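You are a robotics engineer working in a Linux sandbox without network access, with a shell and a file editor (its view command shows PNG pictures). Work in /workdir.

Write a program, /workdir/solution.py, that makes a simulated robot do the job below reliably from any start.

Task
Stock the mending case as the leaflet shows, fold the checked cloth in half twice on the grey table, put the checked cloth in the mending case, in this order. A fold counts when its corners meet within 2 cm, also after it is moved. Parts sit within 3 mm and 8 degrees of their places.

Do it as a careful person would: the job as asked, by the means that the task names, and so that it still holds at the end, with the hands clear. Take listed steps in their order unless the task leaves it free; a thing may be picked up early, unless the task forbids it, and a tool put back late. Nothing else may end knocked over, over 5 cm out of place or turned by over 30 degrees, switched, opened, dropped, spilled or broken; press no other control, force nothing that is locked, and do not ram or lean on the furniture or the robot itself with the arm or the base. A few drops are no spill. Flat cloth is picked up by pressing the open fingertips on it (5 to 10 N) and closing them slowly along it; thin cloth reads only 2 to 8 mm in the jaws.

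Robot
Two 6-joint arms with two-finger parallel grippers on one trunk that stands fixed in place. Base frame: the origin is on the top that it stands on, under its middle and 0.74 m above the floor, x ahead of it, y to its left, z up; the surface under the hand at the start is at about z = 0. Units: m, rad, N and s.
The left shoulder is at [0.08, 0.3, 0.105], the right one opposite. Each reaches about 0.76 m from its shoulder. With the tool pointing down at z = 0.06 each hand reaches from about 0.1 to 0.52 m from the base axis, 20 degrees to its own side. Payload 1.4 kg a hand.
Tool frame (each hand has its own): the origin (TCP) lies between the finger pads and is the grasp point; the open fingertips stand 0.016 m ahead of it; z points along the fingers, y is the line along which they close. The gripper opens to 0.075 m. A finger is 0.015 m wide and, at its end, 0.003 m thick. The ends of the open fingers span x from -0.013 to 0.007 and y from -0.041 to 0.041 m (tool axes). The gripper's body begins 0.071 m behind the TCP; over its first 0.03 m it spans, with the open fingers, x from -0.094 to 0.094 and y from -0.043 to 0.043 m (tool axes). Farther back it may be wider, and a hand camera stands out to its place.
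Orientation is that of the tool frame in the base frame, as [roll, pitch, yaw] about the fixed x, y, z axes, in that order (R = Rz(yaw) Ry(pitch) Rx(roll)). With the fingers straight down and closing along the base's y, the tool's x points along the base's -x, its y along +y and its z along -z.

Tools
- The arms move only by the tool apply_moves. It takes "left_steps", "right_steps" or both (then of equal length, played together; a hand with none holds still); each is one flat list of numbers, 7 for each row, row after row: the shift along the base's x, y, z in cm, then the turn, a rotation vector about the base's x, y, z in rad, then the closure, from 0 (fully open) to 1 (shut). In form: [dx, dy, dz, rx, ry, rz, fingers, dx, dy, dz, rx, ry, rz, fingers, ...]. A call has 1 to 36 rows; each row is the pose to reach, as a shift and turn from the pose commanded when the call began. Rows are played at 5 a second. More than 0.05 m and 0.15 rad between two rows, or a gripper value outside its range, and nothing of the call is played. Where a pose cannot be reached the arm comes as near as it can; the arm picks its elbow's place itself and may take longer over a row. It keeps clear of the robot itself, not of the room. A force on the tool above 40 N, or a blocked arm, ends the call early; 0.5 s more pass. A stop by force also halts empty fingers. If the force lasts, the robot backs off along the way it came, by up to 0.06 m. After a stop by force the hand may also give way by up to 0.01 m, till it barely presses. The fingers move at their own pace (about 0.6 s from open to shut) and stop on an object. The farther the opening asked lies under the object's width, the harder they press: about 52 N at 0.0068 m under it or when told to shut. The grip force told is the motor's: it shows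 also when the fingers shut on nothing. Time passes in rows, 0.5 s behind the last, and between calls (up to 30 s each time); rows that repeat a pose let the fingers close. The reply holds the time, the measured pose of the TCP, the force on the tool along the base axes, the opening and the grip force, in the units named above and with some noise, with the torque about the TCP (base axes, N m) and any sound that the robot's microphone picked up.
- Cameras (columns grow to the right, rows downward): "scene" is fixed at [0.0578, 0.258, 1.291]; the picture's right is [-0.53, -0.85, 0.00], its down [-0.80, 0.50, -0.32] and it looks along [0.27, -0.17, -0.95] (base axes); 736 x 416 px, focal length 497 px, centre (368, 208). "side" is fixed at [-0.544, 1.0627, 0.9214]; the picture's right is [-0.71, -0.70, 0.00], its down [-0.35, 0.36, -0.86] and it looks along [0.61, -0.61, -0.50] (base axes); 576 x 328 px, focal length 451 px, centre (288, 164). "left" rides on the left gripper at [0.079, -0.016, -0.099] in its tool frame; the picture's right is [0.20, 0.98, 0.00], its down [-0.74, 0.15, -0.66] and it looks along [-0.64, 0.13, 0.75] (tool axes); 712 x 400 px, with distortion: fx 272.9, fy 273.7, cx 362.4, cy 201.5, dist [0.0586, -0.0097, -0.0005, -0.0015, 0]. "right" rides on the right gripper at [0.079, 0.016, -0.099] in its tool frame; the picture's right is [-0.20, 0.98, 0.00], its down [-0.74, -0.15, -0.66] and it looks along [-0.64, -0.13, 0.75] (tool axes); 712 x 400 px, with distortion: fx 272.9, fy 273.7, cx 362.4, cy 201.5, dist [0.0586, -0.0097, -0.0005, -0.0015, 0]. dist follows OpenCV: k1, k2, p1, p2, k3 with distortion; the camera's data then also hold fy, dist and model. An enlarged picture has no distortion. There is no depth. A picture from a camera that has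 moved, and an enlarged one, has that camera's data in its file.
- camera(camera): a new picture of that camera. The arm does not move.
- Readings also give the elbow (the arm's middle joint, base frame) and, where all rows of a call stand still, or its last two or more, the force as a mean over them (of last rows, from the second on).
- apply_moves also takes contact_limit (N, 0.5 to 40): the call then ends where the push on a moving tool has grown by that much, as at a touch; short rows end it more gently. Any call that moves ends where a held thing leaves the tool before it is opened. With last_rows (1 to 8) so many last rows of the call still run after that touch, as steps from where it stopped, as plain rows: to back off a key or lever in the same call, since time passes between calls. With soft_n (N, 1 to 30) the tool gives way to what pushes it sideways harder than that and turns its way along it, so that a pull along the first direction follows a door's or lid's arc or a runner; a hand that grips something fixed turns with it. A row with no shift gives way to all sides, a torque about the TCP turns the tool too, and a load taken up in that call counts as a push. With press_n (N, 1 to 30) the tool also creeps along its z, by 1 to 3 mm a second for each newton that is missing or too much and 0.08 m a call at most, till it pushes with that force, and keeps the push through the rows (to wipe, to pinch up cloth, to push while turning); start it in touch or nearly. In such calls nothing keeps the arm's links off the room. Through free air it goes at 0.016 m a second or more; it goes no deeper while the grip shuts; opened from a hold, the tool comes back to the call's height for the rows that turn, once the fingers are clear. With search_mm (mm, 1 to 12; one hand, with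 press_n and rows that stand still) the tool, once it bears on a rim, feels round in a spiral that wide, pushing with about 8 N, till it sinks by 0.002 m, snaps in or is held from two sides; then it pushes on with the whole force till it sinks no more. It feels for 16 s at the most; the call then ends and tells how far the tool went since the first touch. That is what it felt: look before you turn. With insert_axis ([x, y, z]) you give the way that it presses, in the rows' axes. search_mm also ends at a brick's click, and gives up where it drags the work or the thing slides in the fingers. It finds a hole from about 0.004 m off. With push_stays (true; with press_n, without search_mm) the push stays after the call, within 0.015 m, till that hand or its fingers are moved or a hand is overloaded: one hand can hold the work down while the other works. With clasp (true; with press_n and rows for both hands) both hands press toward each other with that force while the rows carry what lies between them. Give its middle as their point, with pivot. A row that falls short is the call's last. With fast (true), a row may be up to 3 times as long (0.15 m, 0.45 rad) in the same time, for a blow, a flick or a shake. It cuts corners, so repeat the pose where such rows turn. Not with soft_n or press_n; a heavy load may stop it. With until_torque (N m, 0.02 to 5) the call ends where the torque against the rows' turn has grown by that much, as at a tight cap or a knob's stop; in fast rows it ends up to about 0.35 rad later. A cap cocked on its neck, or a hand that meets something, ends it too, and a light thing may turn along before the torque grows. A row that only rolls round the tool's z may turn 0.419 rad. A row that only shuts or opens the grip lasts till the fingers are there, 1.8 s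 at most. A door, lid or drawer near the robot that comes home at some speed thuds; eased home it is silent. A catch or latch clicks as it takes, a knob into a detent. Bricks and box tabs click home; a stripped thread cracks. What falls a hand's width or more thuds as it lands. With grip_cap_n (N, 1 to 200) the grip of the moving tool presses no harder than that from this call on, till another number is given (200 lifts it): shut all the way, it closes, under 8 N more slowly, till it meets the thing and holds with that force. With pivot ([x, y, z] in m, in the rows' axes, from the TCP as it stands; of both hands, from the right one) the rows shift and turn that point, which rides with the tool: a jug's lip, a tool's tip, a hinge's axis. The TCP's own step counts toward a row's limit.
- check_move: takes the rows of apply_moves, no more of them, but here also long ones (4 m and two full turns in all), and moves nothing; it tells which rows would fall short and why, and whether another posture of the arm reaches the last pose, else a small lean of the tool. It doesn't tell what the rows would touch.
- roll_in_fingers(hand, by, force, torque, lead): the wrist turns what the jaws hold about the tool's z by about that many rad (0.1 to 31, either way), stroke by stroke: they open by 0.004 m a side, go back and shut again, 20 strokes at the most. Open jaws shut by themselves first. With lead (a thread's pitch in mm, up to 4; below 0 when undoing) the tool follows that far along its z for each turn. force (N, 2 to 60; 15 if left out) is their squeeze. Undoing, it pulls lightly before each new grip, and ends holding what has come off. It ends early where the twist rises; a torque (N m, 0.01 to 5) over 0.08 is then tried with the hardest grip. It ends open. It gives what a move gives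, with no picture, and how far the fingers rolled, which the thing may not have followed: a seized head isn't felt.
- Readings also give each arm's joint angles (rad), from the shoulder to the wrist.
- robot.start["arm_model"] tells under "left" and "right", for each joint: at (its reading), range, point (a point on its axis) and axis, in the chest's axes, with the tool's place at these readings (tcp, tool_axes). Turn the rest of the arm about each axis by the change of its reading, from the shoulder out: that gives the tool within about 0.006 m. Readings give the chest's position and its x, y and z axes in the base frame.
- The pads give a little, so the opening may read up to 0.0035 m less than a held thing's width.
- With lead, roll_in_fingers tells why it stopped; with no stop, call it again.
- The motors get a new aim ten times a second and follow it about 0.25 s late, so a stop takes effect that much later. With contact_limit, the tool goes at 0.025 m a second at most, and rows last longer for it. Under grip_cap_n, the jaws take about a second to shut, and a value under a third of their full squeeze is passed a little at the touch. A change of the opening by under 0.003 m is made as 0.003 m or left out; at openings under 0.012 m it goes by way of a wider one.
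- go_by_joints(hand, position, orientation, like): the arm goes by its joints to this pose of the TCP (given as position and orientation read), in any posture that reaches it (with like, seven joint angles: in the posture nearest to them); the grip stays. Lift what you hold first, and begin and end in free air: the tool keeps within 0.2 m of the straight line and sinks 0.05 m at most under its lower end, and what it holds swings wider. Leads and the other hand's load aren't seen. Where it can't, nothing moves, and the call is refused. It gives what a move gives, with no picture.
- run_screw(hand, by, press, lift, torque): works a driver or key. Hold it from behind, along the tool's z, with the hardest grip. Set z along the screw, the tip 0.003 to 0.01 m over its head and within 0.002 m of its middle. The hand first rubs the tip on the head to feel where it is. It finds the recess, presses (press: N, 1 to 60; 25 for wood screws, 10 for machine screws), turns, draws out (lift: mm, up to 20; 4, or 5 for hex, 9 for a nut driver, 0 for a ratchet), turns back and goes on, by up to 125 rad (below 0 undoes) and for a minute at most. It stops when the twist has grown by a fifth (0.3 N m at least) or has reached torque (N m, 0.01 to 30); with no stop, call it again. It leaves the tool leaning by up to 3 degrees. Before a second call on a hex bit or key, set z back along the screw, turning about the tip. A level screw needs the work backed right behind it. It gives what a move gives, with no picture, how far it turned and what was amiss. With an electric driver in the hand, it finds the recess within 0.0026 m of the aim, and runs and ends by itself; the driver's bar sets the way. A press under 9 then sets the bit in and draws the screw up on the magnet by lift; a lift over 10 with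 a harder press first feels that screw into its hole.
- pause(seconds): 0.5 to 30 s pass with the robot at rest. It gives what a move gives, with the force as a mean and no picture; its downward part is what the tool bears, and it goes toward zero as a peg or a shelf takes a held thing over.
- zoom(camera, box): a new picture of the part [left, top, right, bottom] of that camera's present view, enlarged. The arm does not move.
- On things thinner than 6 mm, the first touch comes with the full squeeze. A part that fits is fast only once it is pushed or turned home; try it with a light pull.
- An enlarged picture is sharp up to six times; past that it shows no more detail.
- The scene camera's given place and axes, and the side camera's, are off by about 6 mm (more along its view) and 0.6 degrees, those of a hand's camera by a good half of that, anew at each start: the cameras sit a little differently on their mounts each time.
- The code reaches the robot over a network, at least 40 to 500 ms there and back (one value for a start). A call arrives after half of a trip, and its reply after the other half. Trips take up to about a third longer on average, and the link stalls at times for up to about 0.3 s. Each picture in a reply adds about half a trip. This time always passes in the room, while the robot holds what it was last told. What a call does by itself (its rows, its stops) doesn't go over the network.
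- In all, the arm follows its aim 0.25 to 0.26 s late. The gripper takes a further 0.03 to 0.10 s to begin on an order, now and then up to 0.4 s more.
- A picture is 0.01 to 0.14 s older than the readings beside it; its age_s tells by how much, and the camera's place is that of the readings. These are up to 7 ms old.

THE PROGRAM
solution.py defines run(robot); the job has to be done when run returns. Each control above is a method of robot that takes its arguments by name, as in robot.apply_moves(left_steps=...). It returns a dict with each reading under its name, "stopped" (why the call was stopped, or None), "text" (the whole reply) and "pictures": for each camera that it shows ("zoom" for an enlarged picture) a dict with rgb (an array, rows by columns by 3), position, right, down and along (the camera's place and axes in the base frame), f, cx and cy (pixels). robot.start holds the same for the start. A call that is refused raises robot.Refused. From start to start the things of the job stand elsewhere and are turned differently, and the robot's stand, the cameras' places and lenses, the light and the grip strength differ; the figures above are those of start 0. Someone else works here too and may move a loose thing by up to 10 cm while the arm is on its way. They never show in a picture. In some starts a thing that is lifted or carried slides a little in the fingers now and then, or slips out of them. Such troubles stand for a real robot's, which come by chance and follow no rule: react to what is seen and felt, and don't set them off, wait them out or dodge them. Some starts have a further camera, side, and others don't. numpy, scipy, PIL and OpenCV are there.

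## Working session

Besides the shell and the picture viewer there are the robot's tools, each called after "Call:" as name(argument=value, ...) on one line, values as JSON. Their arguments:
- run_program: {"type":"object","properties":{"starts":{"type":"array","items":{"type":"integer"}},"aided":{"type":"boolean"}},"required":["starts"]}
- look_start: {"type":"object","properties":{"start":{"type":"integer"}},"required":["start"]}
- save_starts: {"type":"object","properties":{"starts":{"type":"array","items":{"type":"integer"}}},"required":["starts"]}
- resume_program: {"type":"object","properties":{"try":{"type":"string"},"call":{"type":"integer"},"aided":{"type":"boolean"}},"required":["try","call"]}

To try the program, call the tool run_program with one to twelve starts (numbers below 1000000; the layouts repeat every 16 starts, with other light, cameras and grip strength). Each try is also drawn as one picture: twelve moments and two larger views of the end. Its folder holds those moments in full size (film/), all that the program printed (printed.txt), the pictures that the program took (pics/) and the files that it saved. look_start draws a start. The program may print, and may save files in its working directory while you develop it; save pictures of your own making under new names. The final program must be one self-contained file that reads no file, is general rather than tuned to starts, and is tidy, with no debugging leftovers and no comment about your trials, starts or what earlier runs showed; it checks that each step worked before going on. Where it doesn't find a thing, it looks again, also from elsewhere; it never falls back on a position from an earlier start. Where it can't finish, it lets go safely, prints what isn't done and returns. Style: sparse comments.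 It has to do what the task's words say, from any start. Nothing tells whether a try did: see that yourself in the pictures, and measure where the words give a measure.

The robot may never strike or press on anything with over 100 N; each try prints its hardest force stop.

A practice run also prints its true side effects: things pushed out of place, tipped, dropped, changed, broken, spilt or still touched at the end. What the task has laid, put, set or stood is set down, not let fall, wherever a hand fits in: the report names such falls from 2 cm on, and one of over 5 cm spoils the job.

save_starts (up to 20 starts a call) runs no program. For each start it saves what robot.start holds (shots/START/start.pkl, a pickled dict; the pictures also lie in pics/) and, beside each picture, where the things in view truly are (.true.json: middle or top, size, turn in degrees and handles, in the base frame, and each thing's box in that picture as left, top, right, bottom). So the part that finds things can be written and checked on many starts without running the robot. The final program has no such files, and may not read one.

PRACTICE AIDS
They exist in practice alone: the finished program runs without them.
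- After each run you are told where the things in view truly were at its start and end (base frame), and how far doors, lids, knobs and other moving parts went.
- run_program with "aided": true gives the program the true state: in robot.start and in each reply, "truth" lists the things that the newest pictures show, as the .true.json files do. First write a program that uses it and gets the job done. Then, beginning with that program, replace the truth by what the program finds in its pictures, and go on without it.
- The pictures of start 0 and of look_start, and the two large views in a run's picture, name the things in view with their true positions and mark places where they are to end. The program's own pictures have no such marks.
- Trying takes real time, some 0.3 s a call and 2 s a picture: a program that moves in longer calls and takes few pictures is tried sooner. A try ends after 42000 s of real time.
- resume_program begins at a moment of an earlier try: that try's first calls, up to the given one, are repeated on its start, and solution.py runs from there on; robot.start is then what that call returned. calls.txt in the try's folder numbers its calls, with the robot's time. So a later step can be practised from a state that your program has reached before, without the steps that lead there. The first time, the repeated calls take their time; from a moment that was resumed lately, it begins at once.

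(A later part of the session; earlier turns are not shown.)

View /workdir/v/a.png

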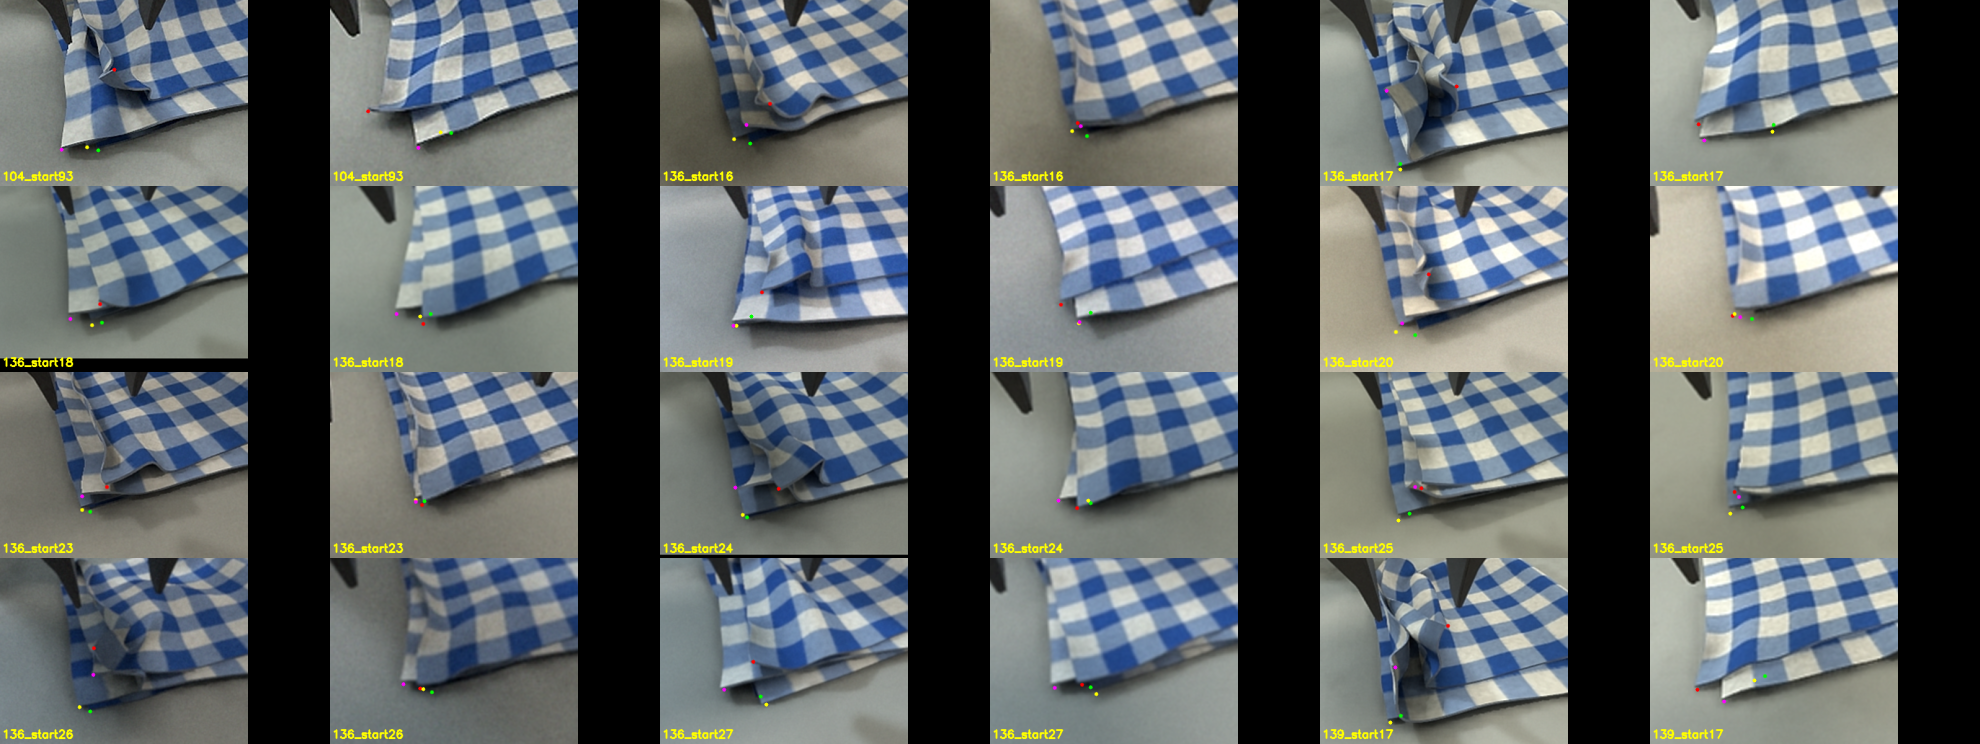

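```bash
cd /workdir && cat > t60.py <<'E'
from devlib import *
import re,os
rows=[]
for d in sorted(os.listdir('runs')):
    if not re.match(sys.argv[1],d): continue
    V=runviews(d); I=[i for i,m in enumerate(V) if 'stroke_open' in m['who']]
    if not I: continue
    tcase=truecase(int(d.split('start')[1]))
    cor=lambda m:apply(m['case']@inverse(tcase),[c for c in m['truth'] if 'own_corners' in c][0]['own_corners'])*1000
    pre=V[:I[0]]; SC=[m for m in pre if 'see_corners' in m['who'] and 'pinch' in m['who']]
    pl=[m for m in SC if m['camera']=='left'][-1]; pr=[m for m in SC if m['camera']=='right'][-1]
    wl,wr=V[I[0]],V[I[0]+1]
    end=[m for m in V[I[-1]:] if 'leave' in m['who']][-1]; C=cor(end)
    sp=lambda m:abs(np.arcsin(m['tool'][2,0]))
    rows.append((C[3,0]-C[1,0],f"{d:14s} splay {sp(pl):.2f} {sp(pr):.2f} -> {sp(wl):.2f} {sp(wr):.2f} space {1000*norm(tip(pl['tool'])-tip(pr['tool'])):.0f} -> {1000*norm(tip(wl['tool'])-tip(wr['tool'])):.0f} dx {1000*(tip(pl['tool'])-tip(pr['tool']))[0]:.0f} {1000*(tip(wl['tool'])-tip(wr['tool']))[0]:.0f} z {1000*tip(wl['tool'])[2]:.0f} {1000*tip(wr['tool'])[2]:.0f} c0 {C[0,0]-C[1,0]:.0f} c3 {C[3,0]-C[1,0]:.0f}"))
for _,r in sorted(rows): print(r)
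E
python3 t60.py "10[34]|13[5689]" | grep -v pictures
```

```text
138_start17    splay 0.60 0.55 -> 0.64 0.42 space 123 -> 109 dx -9 -3 z 13 14 c0 -36 c3 -39
136_start17    splay 0.60 0.55 -> 0.64 0.42 space 124 -> 107 dx -8 -7 z 13 14 c0 -36 c3 -34
104_start157   splay 0.61 0.55 -> 0.63 0.42 space 119 -> 107 dx -7 -7 z 13 12 c0 -15 c3 -23
139_start17    splay 0.60 0.55 -> 0.64 0.42 space 123 -> 106 dx -10 -13 z 14 14 c0 -33 c3 -19
135_start0     splay 0.59 0.55 -> 0.63 0.43 space 120 -> 110 dx -9 -5 z 16 13 c0 8 c3 -18
135_start45    splay 0.60 0.55 -> 0.64 0.42 space 124 -> 107 dx -8 -3 z 14 13 c0 -14 c3 -18
103_start77    splay 0.60 0.55 -> 0.64 0.41 space 123 -> 111 dx -5 -2 z 13 8 c0 -19 c3 -17
136_start27    splay 0.61 0.55 -> 0.65 0.43 space 121 -> 104 dx -5 -1 z 16 13 c0 -4 c3 -17
136_start18    splay 0.60 0.55 -> 0.64 0.42 space 118 -> 108 dx -7 -7 z 11 13 c0 -3 c3 -16
135_start9     splay 0.60 0.55 -> 0.64 0.43 space 126 -> 109 dx -10 -7 z 12 12 c0 -6 c3 -16
104_start93    splay 0.60 0.55 -> 0.63 0.43 space 120 -> 108 dx -6 -8 z 12 13 c0 -38 c3 -16
104_start6     splay 0.59 0.72 -> 0.64 0.43 space 127 -> 107 dx -21 -10 z 15 13 c0 -10 c3 -15
136_start24    splay 0.60 0.55 -> 0.64 0.42 space 120 -> 108 dx -8 -6 z 12 12 c0 -6 c3 -15
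104_start141   splay 0.60 0.56 -> 0.64 0.43 space 103 -> 104 dx -4 -7 z 12 13 c0 -15 c3 -15
136_start26    splay 0.60 0.56 -> 0.64 0.42 space 120 -> 109 dx -12 -6 z 14 14 c0 -5 c3 -13
104_start109   splay 0.60 0.55 -> 0.63 0.42 space 122 -> 108 dx -10 -5 z 13 13 c0 3 c3 -12
103_start45    splay 0.61 0.55 -> 0.64 0.42 space 121 -> 108 dx -8 -5 z 14 10 c0 -12 c3 -11
103_start29    splay 0.61 0.55 -> 0.64 0.43 space 126 -> 107 dx -7 -8 z 13 13 c0 -1 c3 -6
136_start20    splay 0.61 0.55 -> 0.64 0.43 space 124 -> 105 dx -8 -5 z 15 14 c0 -8 c3 -5
103_start61    splay 0.61 0.55 -> 0.64 0.43 space 120 -> 107 dx -6 -8 z 14 13 c0 -4 c3 -5
135_start2     splay 0.60 0.55 -> 0.64 0.43 space 126 -> 108 dx -11 -9 z 11 15 c0 -8 c3 -5
103_start2     splay 0.60 0.55 -> 0.64 0.43 space 124 -> 106 dx -11 -11 z 12 15 c0 -8 c3 -5
136_start19    splay 0.62 0.55 -> 0.64 0.42 space 121 -> 108 dx -3 -9 z 14 12 c0 -14 c3 -5
136_start23    splay 0.60 0.55 -> 0.64 0.43 space 122 -> 107 dx -7 -6 z 15 14 c0 -1 c3 -4
104_start0     splay 0.59 0.55 -> 0.63 0.43 space 122 -> 110 dx -9 -3 z 16 13 c0 -4 c3 -4
135_start13    splay 0.60 0.55 -> 0.64 0.42 space 123 -> 109 dx -9 -1 z 14 11 c0 -1 c3 -4
136_start16    splay 0.59 0.55 -> 0.63 0.42 space 125 -> 111 dx -9 -10 z 15 12 c0 -3 c3 -2
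104_start13    splay 0.60 0.56 -> 0.64 0.43 space 103 -> 105 dx -5 -12 z 14 13 c0 4 c3 -2
135_start6     splay 0.59 0.65 -> 0.63 0.43 space 130 -> 109 dx -21 -8 z 15 13 c0 -8 c3 -1
103_start9     splay 0.60 0.55 -> 0.64 0.43 space 124 -> 108 dx -9 -11 z 13 12 c0 0 c3 -1
136_start25    splay 0.60 0.56 -> 0.64 0.43 space 122 -> 106 dx -5 -5 z 14 14 c0 -2 c3 0
104_start125   splay 0.60 0.55 -> 0.64 0.42 space 122 -> 107 dx -7 -8 z 13 13 c0 -5 c3 0
```

```bash
cd /workdir && cat > x/var.py <<'E'
T.update(mid=(-.14,.10,.4),low=(-.07,.035,.35),last=((-.025,.024,.35),(0,.02,.35)))
E
python3 rb.py "136_start*" ready2 x/var.py x/c13.py >/dev/null
```

```text
(no output)
```

Call:
resume_program(try="136_start17", call=537, aided=true)

```text
start 17: the program ran to its end; ended at 848 s after 72 calls; force stops 0; side effects: none; picture: runs/140_start17/film.png
truly, at the start (base frame, m): cotton spool middle [0.13, -0.549, 0.017], turned 121.0 degrees; cotton spool middle [0.202, -0.575, 0.017], turned -163.0 degrees; cotton spool middle [0.37, -0.457, 0.017], turned -91.0 degrees; cotton spool middle [0.022, -0.419, 0.017], turned 75.0 degrees; cotton spool middle [0.473, -0.537, 0.017], turned 107.0 degrees; pin pot middle [0.28, -0.479, 0.013], turned 41.0 degrees; thimble middle [0.557, -0.437, 0.011], turned 62.0 degrees; needle tube middle [0.431, -0.588, 0.031], turned 64.0 degrees; tape measure middle [0.617, -0.387, 0.008], turned 70.0 degrees; checked cloth middle [0.334, 0.078, 0.001], its own corners [[0.124, 0.201, 0.002], [0.21, -0.121, 0.001], [0.533, -0.041, 0.001], [0.446, 0.281, 0.001]], 100% lying open; grey table top [0.298, -0.07, 0.0], turned -90.0 degrees; mending case top [0.391, -0.292, 0.005], turned -90.0 degrees; mending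 case middle [0.348, -0.292, 0.017], turned -90.0 degrees; mending kit leaflet middle [0.614, 0.014, 0.143], turned -91.0 degrees
truly, at the end (base frame, m): cotton spool middle [0.211, -0.202, 0.028], turned -88.0 degrees; cotton spool middle [0.212, -0.247, 0.028], turned -36.0 degrees; cotton spool middle [0.211, -0.292, 0.028], turned -84.0 degrees; cotton spool middle [0.212, -0.337, 0.028], turned -118.0 degrees; cotton spool middle [0.211, -0.382, 0.028], turned 147.0 degrees; pin pot middle [0.252, -0.308, 0.018], turned 97.0 degrees; thimble middle [0.254, -0.202, 0.022], turned 89.0 degrees; needle tube middle [0.253, -0.25, 0.036], turned 115.0 degrees; tape measure middle [0.253, -0.377, 0.013], turned 102.0 degrees; checked cloth middle [0.296, 0.068, 0.006], its own corners [[0.209, -0.002, 0.013], [0.238, -0.016, 0.001], [0.232, -0.019, 0.002], [0.214, -0.013, 0.006]], 26% lying open; grey table top [0.298, -0.07, 0.0], turned -90.0 degrees; mending case top [0.391, -0.292, 0.005], turned -90.0 degrees; mending case middle [0.348, -0.292, 0.017], turned -90.0 degrees; mending kit leaflet middle [0.614, 0.014, 0.143], turned -91.0 degrees
```

```bash
cd /workdir && ./lg 140_start17 "now (top|mid|low|down|wide|open)|aim|cloth|TIGHT|CRASH" | cut -c1-170; python3 f3.py 140; python3 wv.py 140_start17 4 450 "cam!='scene' and 33<n<56 and who!='see_corners'"
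```

```text
30 799s now top 458,0,173 265,-18,1 260,-18,3 447,4,186 | 456,132,168 457,22,165
34 802s now mid 425,-0,107 265,-18,1 260,-18,3 415,4,120 | 420,134,102 422,23,99
38 804s now low 355,0,42 265,-18,1 260,-18,3 346,4,57 | 349,133,39 351,24,35
42 804s aim [-25.1 -13.3 0. ]
46 813s now down 286,-8,24 256,-20,1 251,-22,3 276,-4,38 | 274,123,17 282,15,17
48 815s now wide 287,-8,32 247,-19,1 241,-21,2 244,-1,35 | 261,123,13 269,15,13
52 818s now open 245,-5,25 241,-21,1 235,-23,2 219,-12,2 | 254,127,51 260,9,54
59 828s now open 223,-7,13 254,-21,1 249,-24,2 231,-19,5 | 266,126,51 277,8,49
64 837s now open 220,-2,13 249,-16,1 243,-19,2 225,-13,6 | 268,126,52 273,-9,48
72 848s cloth sheet [305. 67.] 0.04 [168. 170.] 0.90 | @223,-12 3:5,-11,-7 2:23,-17,-11 1:29,-14,-12 | max 34 0.03 0.26
140/17 2.4/3.1 depth0,3 38,26 inset 26,30 LR -12 | inner moved L,R 12,12 strip 13,5 | shut 0 9,-24,7 3 6,-24,22 | tip 26 c0 30,4,-31,-29 c3 20,-22,-23,-24
pictures 25 views 24
8
```

View /workdir/v/a.png

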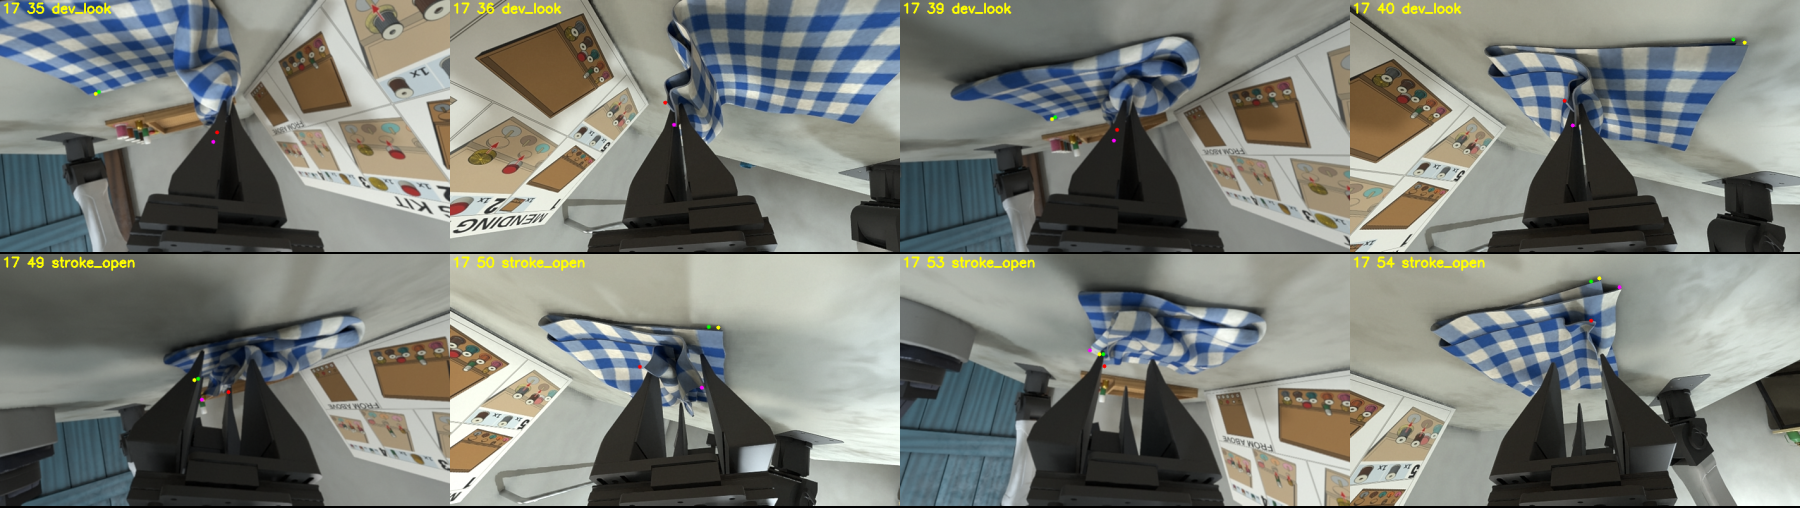

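```bash
cd /workdir && grep -n "blueness" -B1 -A7 src/2_vision.py | head -60; sed -n '/^class View/,/^def /p' src/2_vision.py | head -70; cat > t61.py <<'E'
from devlib import *
import re,os
rows=[]
for d in sorted(os.listdir('runs')):
    if not re.match(sys.argv[1],d): continue
    V=[m for m in runviews(d) if m['camera']=='right']; I=[i for i,m in enumerate(V) if 'stroke_open' in m['who']]
    if not I: continue
    tcase=truecase(int(d.split('start')[1]))
    cor=lambda m:apply(m['case']@inverse(tcase),[c for c in m['truth'] if 'own_corners' in c][0]['own_corners'])
    m=V[I[0]]; end=[m for m in V[I[-1]:] if 'leave' in m['who']][-1]; C=cor(end)*1000; c=flat(cor(m)[1:3].mean(0)); v=load(m)
    P=c+grid(np.arange(.11,.2,.0004),[0],np.arange(.04,-.012,-.0004)); uv=v.project(P).reshape(225,-1,2).transpose(1,0,2).astype(np.float32)
    im=cv2.remap(bgr(v),uv[...,0],uv[...,1],cv2.INTER_LINEAR)
    for x in (.15,.16,.17): cv2.line(im,(int((x-.11)/.0004),100),(int((x-.11)/.0004),110),(0,0,255))
    b=C[1:3,0].mean(); cv2.putText(im,f"{d.replace('_start','/')} {C[0,0]-b:.0f} {C[3,0]-b:.0f}",(3,125),0,.45,(0,255,255),1); rows.append((C[0,0]+C[3,0]-2*b,im))
rows.sort(key=lambda r:r[0]); mont([r[1] for r in rows],'v/a.png',7,225)
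E
python3 t61.py "10[345]|13[5689]|140" | grep -v pictures
```

```text
99-    @cached_property
100:    def blueness(self):
101-        red, blue = self.tints
102-        return np.clip((blue - red - .06) / .1, 0, 1) * (blue > .03) * (self.soft.mean(2) > .15 * self.level)
103-
104-    def colour(self, name):
105-        if name not in self.maps:
106-            red, blue, red_room, blue_room, dark, bright = COLOURS[name]
107-            light = np.log(self.soft.mean(2) / self.level + .01)
class View:
    """A picture without distortion, and where it was taken from."""

    def __init__(self, rgb, focal, centre, frame, cast, screens=()):
        self.rgb, self.focal, self.centre = rgb.astype(np.float32), focal, np.array(centre)
        self.frame, self.cast, self.screens = frame, cast, screens
        self.size = np.array(rgb.shape[1::-1])
        self.soft = blur(self.rgb, .8)
        self.level = grey_of(self.rgb).mean()
        self.maps = {}
        hidden = np.zeros(rgb.shape[:2], np.uint8)
        for corners in screens:
            hull = cv2.convexHull(self.project(corners, np.eye(4)).round().astype(np.int32))
            cv2.fillConvexPoly(hidden, hull, 1)
        self.free = 1 - cv2.dilate(hidden, np.ones((5, 5))).astype(np.float32)
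        self.free[:3] = self.free[-3:] = self.free[:, :3] = self.free[:, -3:] = 0

    @property
    def eye(self):
        return place(self.frame)

    def project(self, points, frame=None):
        frame = self.frame if frame is None else frame
        local = (points - place(frame)) @ frame[:3, :3]
        return self.centre - .5 + self.focal * local[..., :2] / np.maximum(local[..., 2:], .005)

    def ground(self, pixels, height):
        slopes = (pixels + .5 - self.centre) / self.focal
        rays = slopes @ self.frame[:3, :2].T + self.frame[:3, 2]
        return self.eye + rays * (height - self.eye[2]) / np.minimum(rays[..., 2:], -1e-3)

    def shows(self, pixels):
        return lookup(self.free, pixels) > .5

    def scale(self, points):
        """Pixels per metre."""
        return self.focal / np.maximum((points - self.eye) @ self.frame[:3, 2], .03)

    def reduced(self, factor):
        if factor > .8:
            return self
        rgb = cv2.resize(self.rgb, None, fx=factor, fy=factor, interpolation=cv2.INTER_AREA)
        return View(rgb, self.focal * factor, self.centre * factor, self.frame, self.cast, self.screens)

    @cached_property
    def tints(self):
        return np.moveaxis(tint(self.soft) - self.cast, 2, 0).astype(np.float32)

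    @cached_property
    def blueness(self):
        red, blue = self.tints
        return np.clip((blue - red - .06) / .1, 0, 1) * (blue > .03) * (self.soft.mean(2) > .15 * self.level)

    def colour(self, name):
        if name not in self.maps:
            red, blue, red_room, blue_room, dark, bright = COLOURS[name]
            light = np.log(self.soft.mean(2) / self.level + .01)
            off = (((self.tints[0] - red) / red_room) ** 2 + ((self.tints[1] - blue) / blue_room) ** 2
                   + ((light - np.clip(light, np.log(dark), np.log(bright))) / .25) ** 2)
            self.maps[name] = (1 / (1 + off ** 3)).astype(np.float32)
        return self.maps[name]

    @cached_property
    def grain(self):
        """Direction of the colour edges as a doubled angle, fading out where they are weak."""
        light = np.log(self.soft + 15)
        dx, dy = (cv2.Sobel(light, -1, *order) / 8 for order in ((1, 0), (0, 1)))
        sums = blur(np.dstack([(dx * dx - dy * dy).sum(2), 2 * (dx * dy).sum(2), (dx * dx + dy * dy).sum(2)]), .7)
        return sums[..., :2] / (sums[..., 2:] + .03 ** 2)
Traceback (most recent call last):
  File "/workdir/t61.py", line 11, in <module>
    P=c+grid(np.arange(.11,.2,.0004),[0],np.arange(.04,-.012,-.0004)); uv=v.project(P).reshape(225,-1,2).transpose(1,0,2).astype(np.float32)
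                                                                          ~~~~~~~~~~~~~~~~~~~~^^^^^^^^^^
ValueError: cannot reshape array of size 58760 into shape (225,newaxis,2)
```

View /workdir/v/a.png

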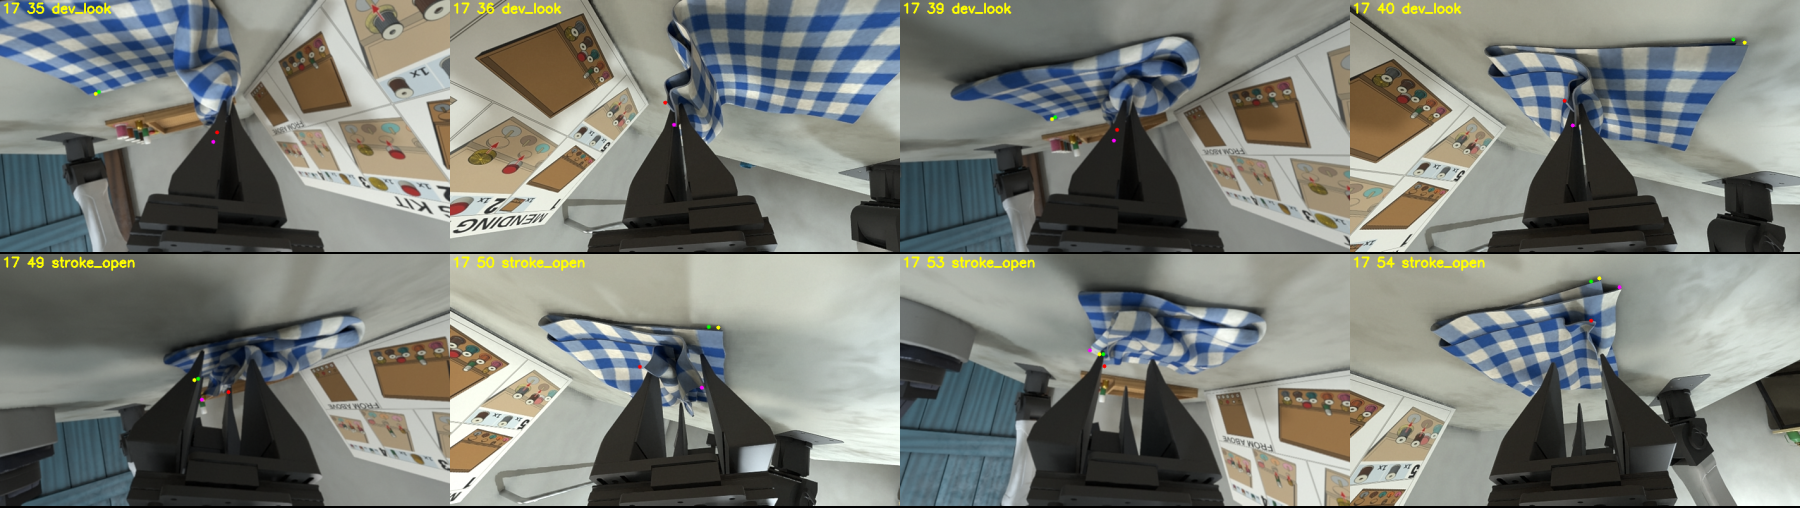

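```bash
cd /workdir && sed -i 's/reshape(225,/reshape(226,/' t61.py && python3 t61.py "10[345]|13[5689]|140" | grep -v pictures
```

```text
(no output)
```

View /workdir/v/a.png

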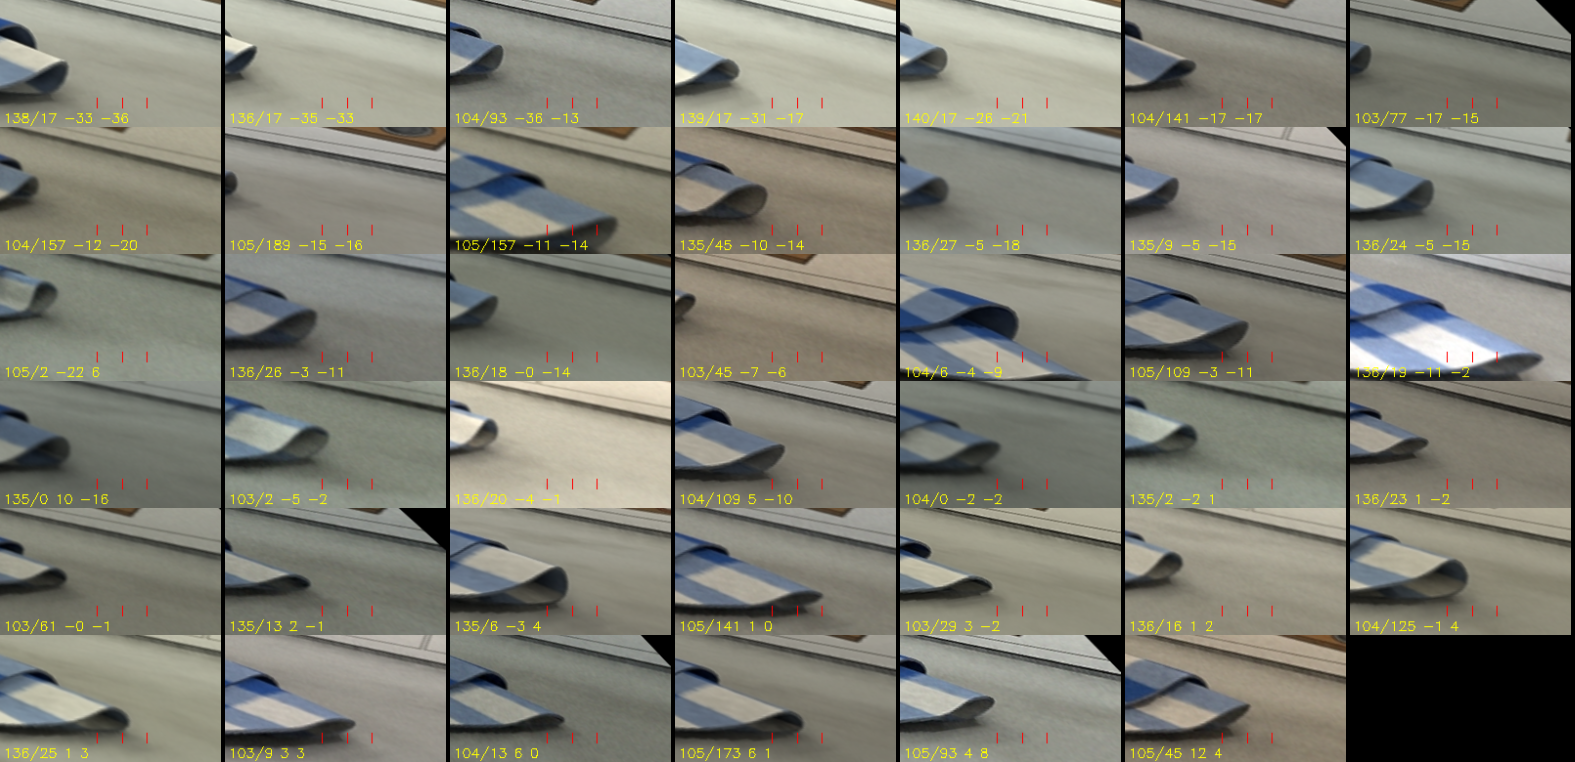

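```bash
cd /workdir; cat > t62.py <<'E'
from devlib import *
import re,os
rows=[]
for d in sorted(os.listdir('runs')):
    if not re.match(sys.argv[1],d): continue
    V=[m for m in runviews(d) if m['camera']=='right']; I=[i for i,m in enumerate(V) if 'stroke_open' in m['who']]
    if not I: continue
    tcase=truecase(int(d.split('start')[1]))
    cor=lambda m:apply(m['case']@inverse(tcase),[c for c in m['truth'] if 'own_corners' in c][0]['own_corners'])
    m=V[I[0]-1]; end=[m for m in V[I[-1]:] if 'leave' in m['who']][-1]; C=cor(end)*1000; c=flat(cor(m)[1:3].mean(0)); v=load(m)
    P=c+grid(np.linspace(.04,.22,300),np.linspace(.09,-.03,200),[.003]); uv=v.project(P).reshape(300,-1,2).transpose(1,0,2).astype(np.float32)
    im=cv2.remap(bgr(v),uv[...,0],uv[...,1],cv2.INTER_LINEAR)
    for x in (.151,.166,.181): cv2.line(im,(int((x-.04)/.0006),150),(int((x-.04)/.0006),180),(0,0,255))
    b=C[1:3,0].mean(); t=f"{d.replace('_start','/')} {C[0,0]-b:.0f} {C[3,0]-b:.0f} x{c[0]*1000:.0f}"; cv2.putText(im,t,(3,195),0,.45,(0,255,255),1); rows.append((C[0,0]+C[3,0]-2*b,im,t,v.eye-tip(m['tool'])))
rows.sort(key=lambda r:r[0]); print(*[r[2] for r in rows],sep='; '); print(rows[0][3])
E
python3 t62.py "10[345]|13[5689]|140" | grep -v pictures
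```

```text
138/17 -33 -36 x268; 136/17 -35 -33 x261; 104/93 -36 -13 x264; 139/17 -31 -17 x261; 140/17 -26 -21 x262; 104/141 -17 -17 x262; 103/77 -17 -15 x265; 104/157 -12 -20 x263; 105/189 -15 -16 x248; 105/157 -11 -14 x272; 135/45 -10 -14 x251; 136/27 -5 -18 x253; 135/9 -5 -15 x260; 136/24 -5 -15 x260; 105/2 -22 6 x263; 136/26 -3 -11 x259; 136/18 -0 -14 x259; 103/45 -7 -6 x260; 104/6 -4 -9 x251; 105/109 -3 -11 x265; 136/19 -11 -2 x265; 135/0 10 -16 x263; 103/2 -5 -2 x255; 136/20 -4 -1 x255; 104/109 5 -10 x261; 104/0 -2 -2 x268; 135/2 -2 1 x262; 136/23 1 -2 x257; 103/61 -0 -1 x260; 135/13 2 -1 x247; 135/6 -3 4 x257; 105/141 1 0 x253; 103/29 3 -2 x245; 136/16 1 2 x268; 104/125 -1 4 x256; 136/25 1 3 x249; 103/9 3 3 x258; 104/13 6 0 x261; 105/173 6 1 x249; 105/93 4 8 x252; 105/45 12 4 x261
[-0.0333 -0.125   0.0633]
```

```bash
cd /workdir && cat > t63.py <<'E'
from devlib import *
import re,os
rows=[]
for d in sorted(os.listdir('runs')):
    if not re.match(sys.argv[1],d): continue
    V=runviews(d); I=[i for i,m in enumerate(V) if 'stroke_open' in m['who']]
    if not I: continue
    tcase=truecase(int(d.split('start')[1]))
    cor=lambda m:apply(m['case']@inverse(tcase),[c for c in m['truth'] if 'own_corners' in c][0]['own_corners'])
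    m=[m for m in V[I[-1]:] if m['camera']=='scene'][0]; C=cor(m); c=flat(C[1:3].mean(0)); v=load(m); C*=1000
    s=find_corner([v],c+[.16,0,.005],-X,Y)
    P=c+grid(np.linspace(-.05,.21,260),np.linspace(.19,-.04,230),[.007]); uv=v.project(P).reshape(260,-1,2).transpose(1,0,2).astype(np.float32)
    im=cv2.remap(bgr(v),uv[...,0],uv[...,1],cv2.INTER_LINEAR); px=lambda p:np.array([p[0]-c[0]+.05,.19-p[1]+c[1]])*1000
    for p,col in zip(C/1000,((0,0,255),(0,255,0),(0,255,255),(255,0,255))): dots(im,px(p),col,2)
    if s is not None: dots(im,px(s),(0,0,0),2)
    b=C[1:3,0].mean(); t=f"{d.replace('_start','/')} {C[0,0]-b:.0f} {C[3,0]-b:.0f} B{0 if s is None else (s-c)[0]*1000:.0f}"; cv2.putText(im,t,(3,225),0,.45,(0,255,255),1); rows.append((C[0,0]+C[3,0]-2*b,im,t))
rows.sort(key=lambda r:r[0]); mont([r[1] for r in rows],'v/a.png',7,260)
E
python3 t63.py "10[345]|13[5689]|140" | grep -v pictures
```

```text
(no output)
```

View /workdir/v/a.png

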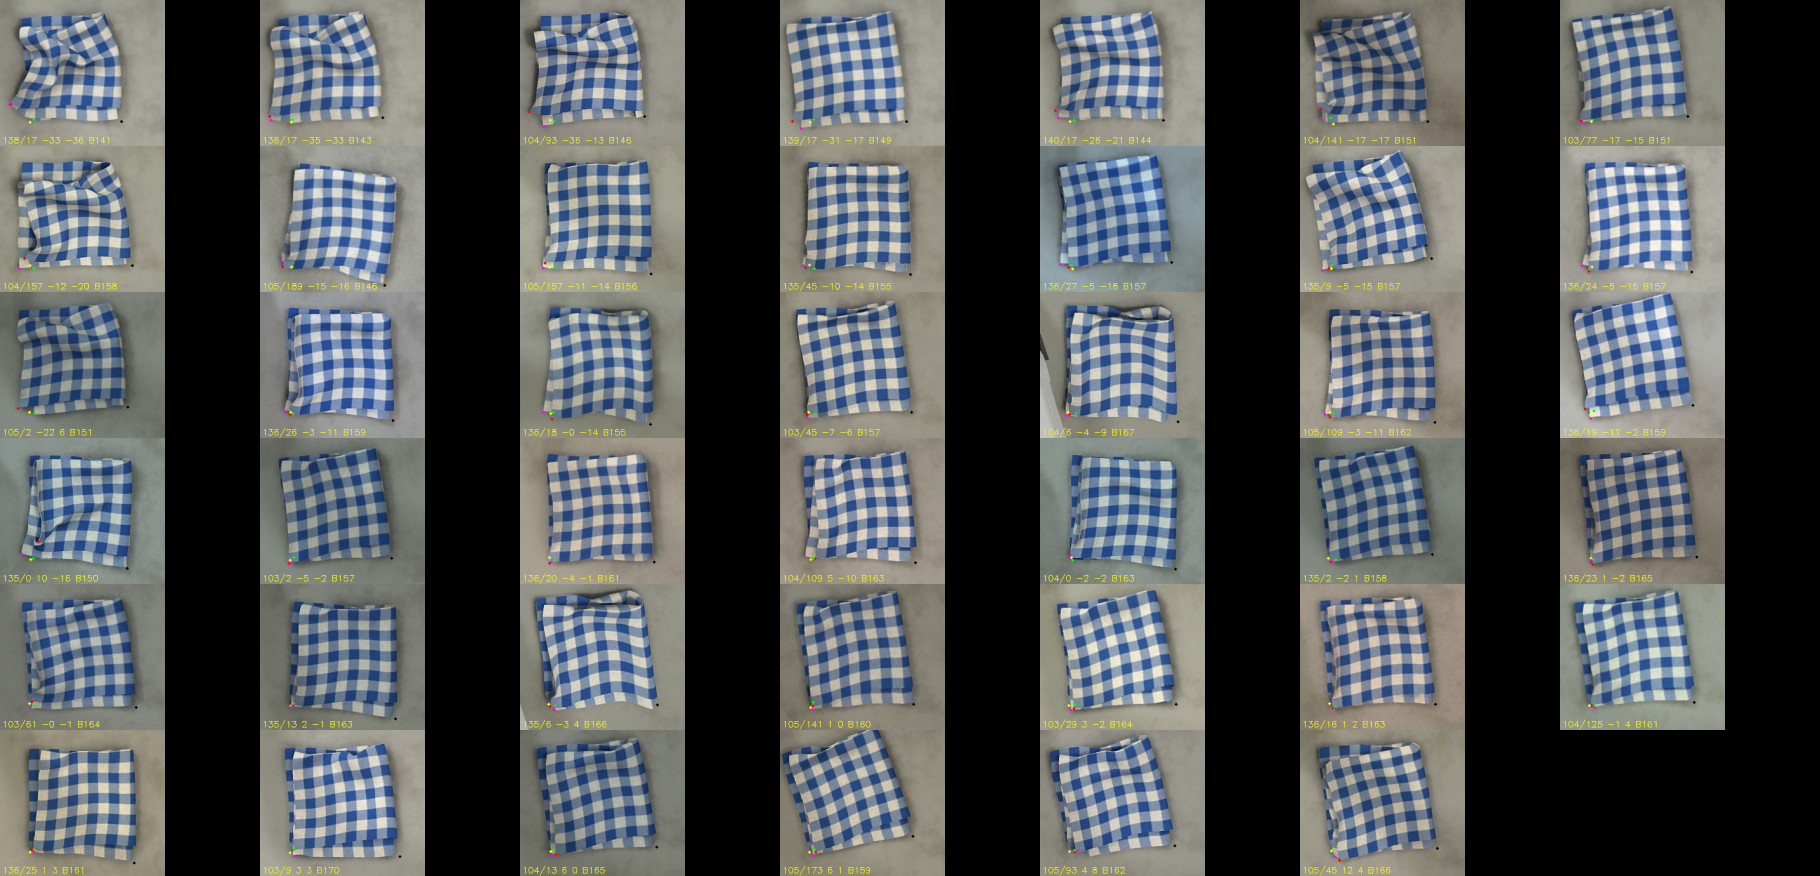

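```bash
cd /workdir && cat x/c18.py bx.py; cat > e.py <<'E'
from ed import *
f='7_cloth.py'
sub(f,"""        self.go(*T['last'])
""","""        for stop in T['last']:
            self.settle(*stop)
            dev_step(self)  #D
""")
sub(f,"""        dev_now(self.rig, 'down')  #D
        self.stroke_open()""","""        dev_now(self.rig, 'down'); dev_step(self)  #D
        self.stroke_open()""")
sub(f,"dev_now(self.rig, 'wide'); [arm.look() for arm in self.arms]  #D","dev_now(self.rig, 'wide'); dev_step(self)  #D")
sub(f,"dev_now(self.rig, 'open'); [arm.look() for arm in self.arms]  #D","dev_now(self.rig, 'open'); dev_step(self)  #D")
open('src/dev_hooks.py','a').write('''def dev_step(fold):
    fold.rig.look(fold.corners[fold.rig.right] + grid([-.06, .19], [-.05, .2], [0])); [arm.look() for arm in fold.arms]
''')
E
python3 e.py; cat > x/var.py <<'E'
VAR={n:dict(look=1,mid=(-.14,.11,.4),low=(-.085,.05,.35),land=(-.028,-.028),last=((-.042,.03,.35),(-.028,.022,.35),(-.014,.02,.35),(0,.02,.35))) for n in range(300)}
E
python3 bx.py x/var.py x/c18.py
```

```text
def run(robot):
  try:
    n,rig=ready(robot); T.update(now=1,room=1); T.update(VAR.get(n,{})); dev('VAR',VAR.get(n)); virtual_parts(rig); f=Folder(rig)
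    f.persist(f.fold_twice); f.persist(f.stow)
  except Exception as e: dev('CRASH',repr(e),[(x.name,x.lineno) for x in traceback.extract_tb(e.__traceback__)])
"""bx.py main.py... : build with start ids and saved calibrations"""
import sys,glob,pickle,subprocess,base64,zlib
ids={}
for f in glob.glob('shots/*/start.pkl'):
    p=pickle.load(open(f,'rb'))['pictures']['scene']; ids[round(p['f']+1000*p['position'][0]+777*p['position'][2],2)]=int(f.split('/')[1])
rigs={int(f.split('/')[1][:-4]):base64.b64encode(zlib.compress(open(f,'rb').read())) for f in glob.glob('rigs/*.pkl')}
open('x/_ids.py','w').write(f'''import base64,zlib
IDS={ids!r}
RIGS={rigs!r}
def start_id(robot):
    p=robot.start['pictures']['scene']; return IDS.get(round(p['f']+1000*p['position'][0]+777*p['position'][2],2))
def ready(robot):
    n=start_id(robot)
    if n in RIGS:
        rig=load_state(zlib.decompress(base64.b64decode(RIGS[n]))); rig.robot=robot; rig.reading=robot.start
        for a in rig.arms: a.take_reading(); a.aim=a.read_pose; a.opening=OPEN; a.retake_aim()
    else:
        rig=Rig(robot); learn_room(rig); save_state(rig,rig,'rig')
    return n,rig
''')
subprocess.run(['python3','build.py','x/_ids.py']+sys.argv[1:])
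2441 lines
```

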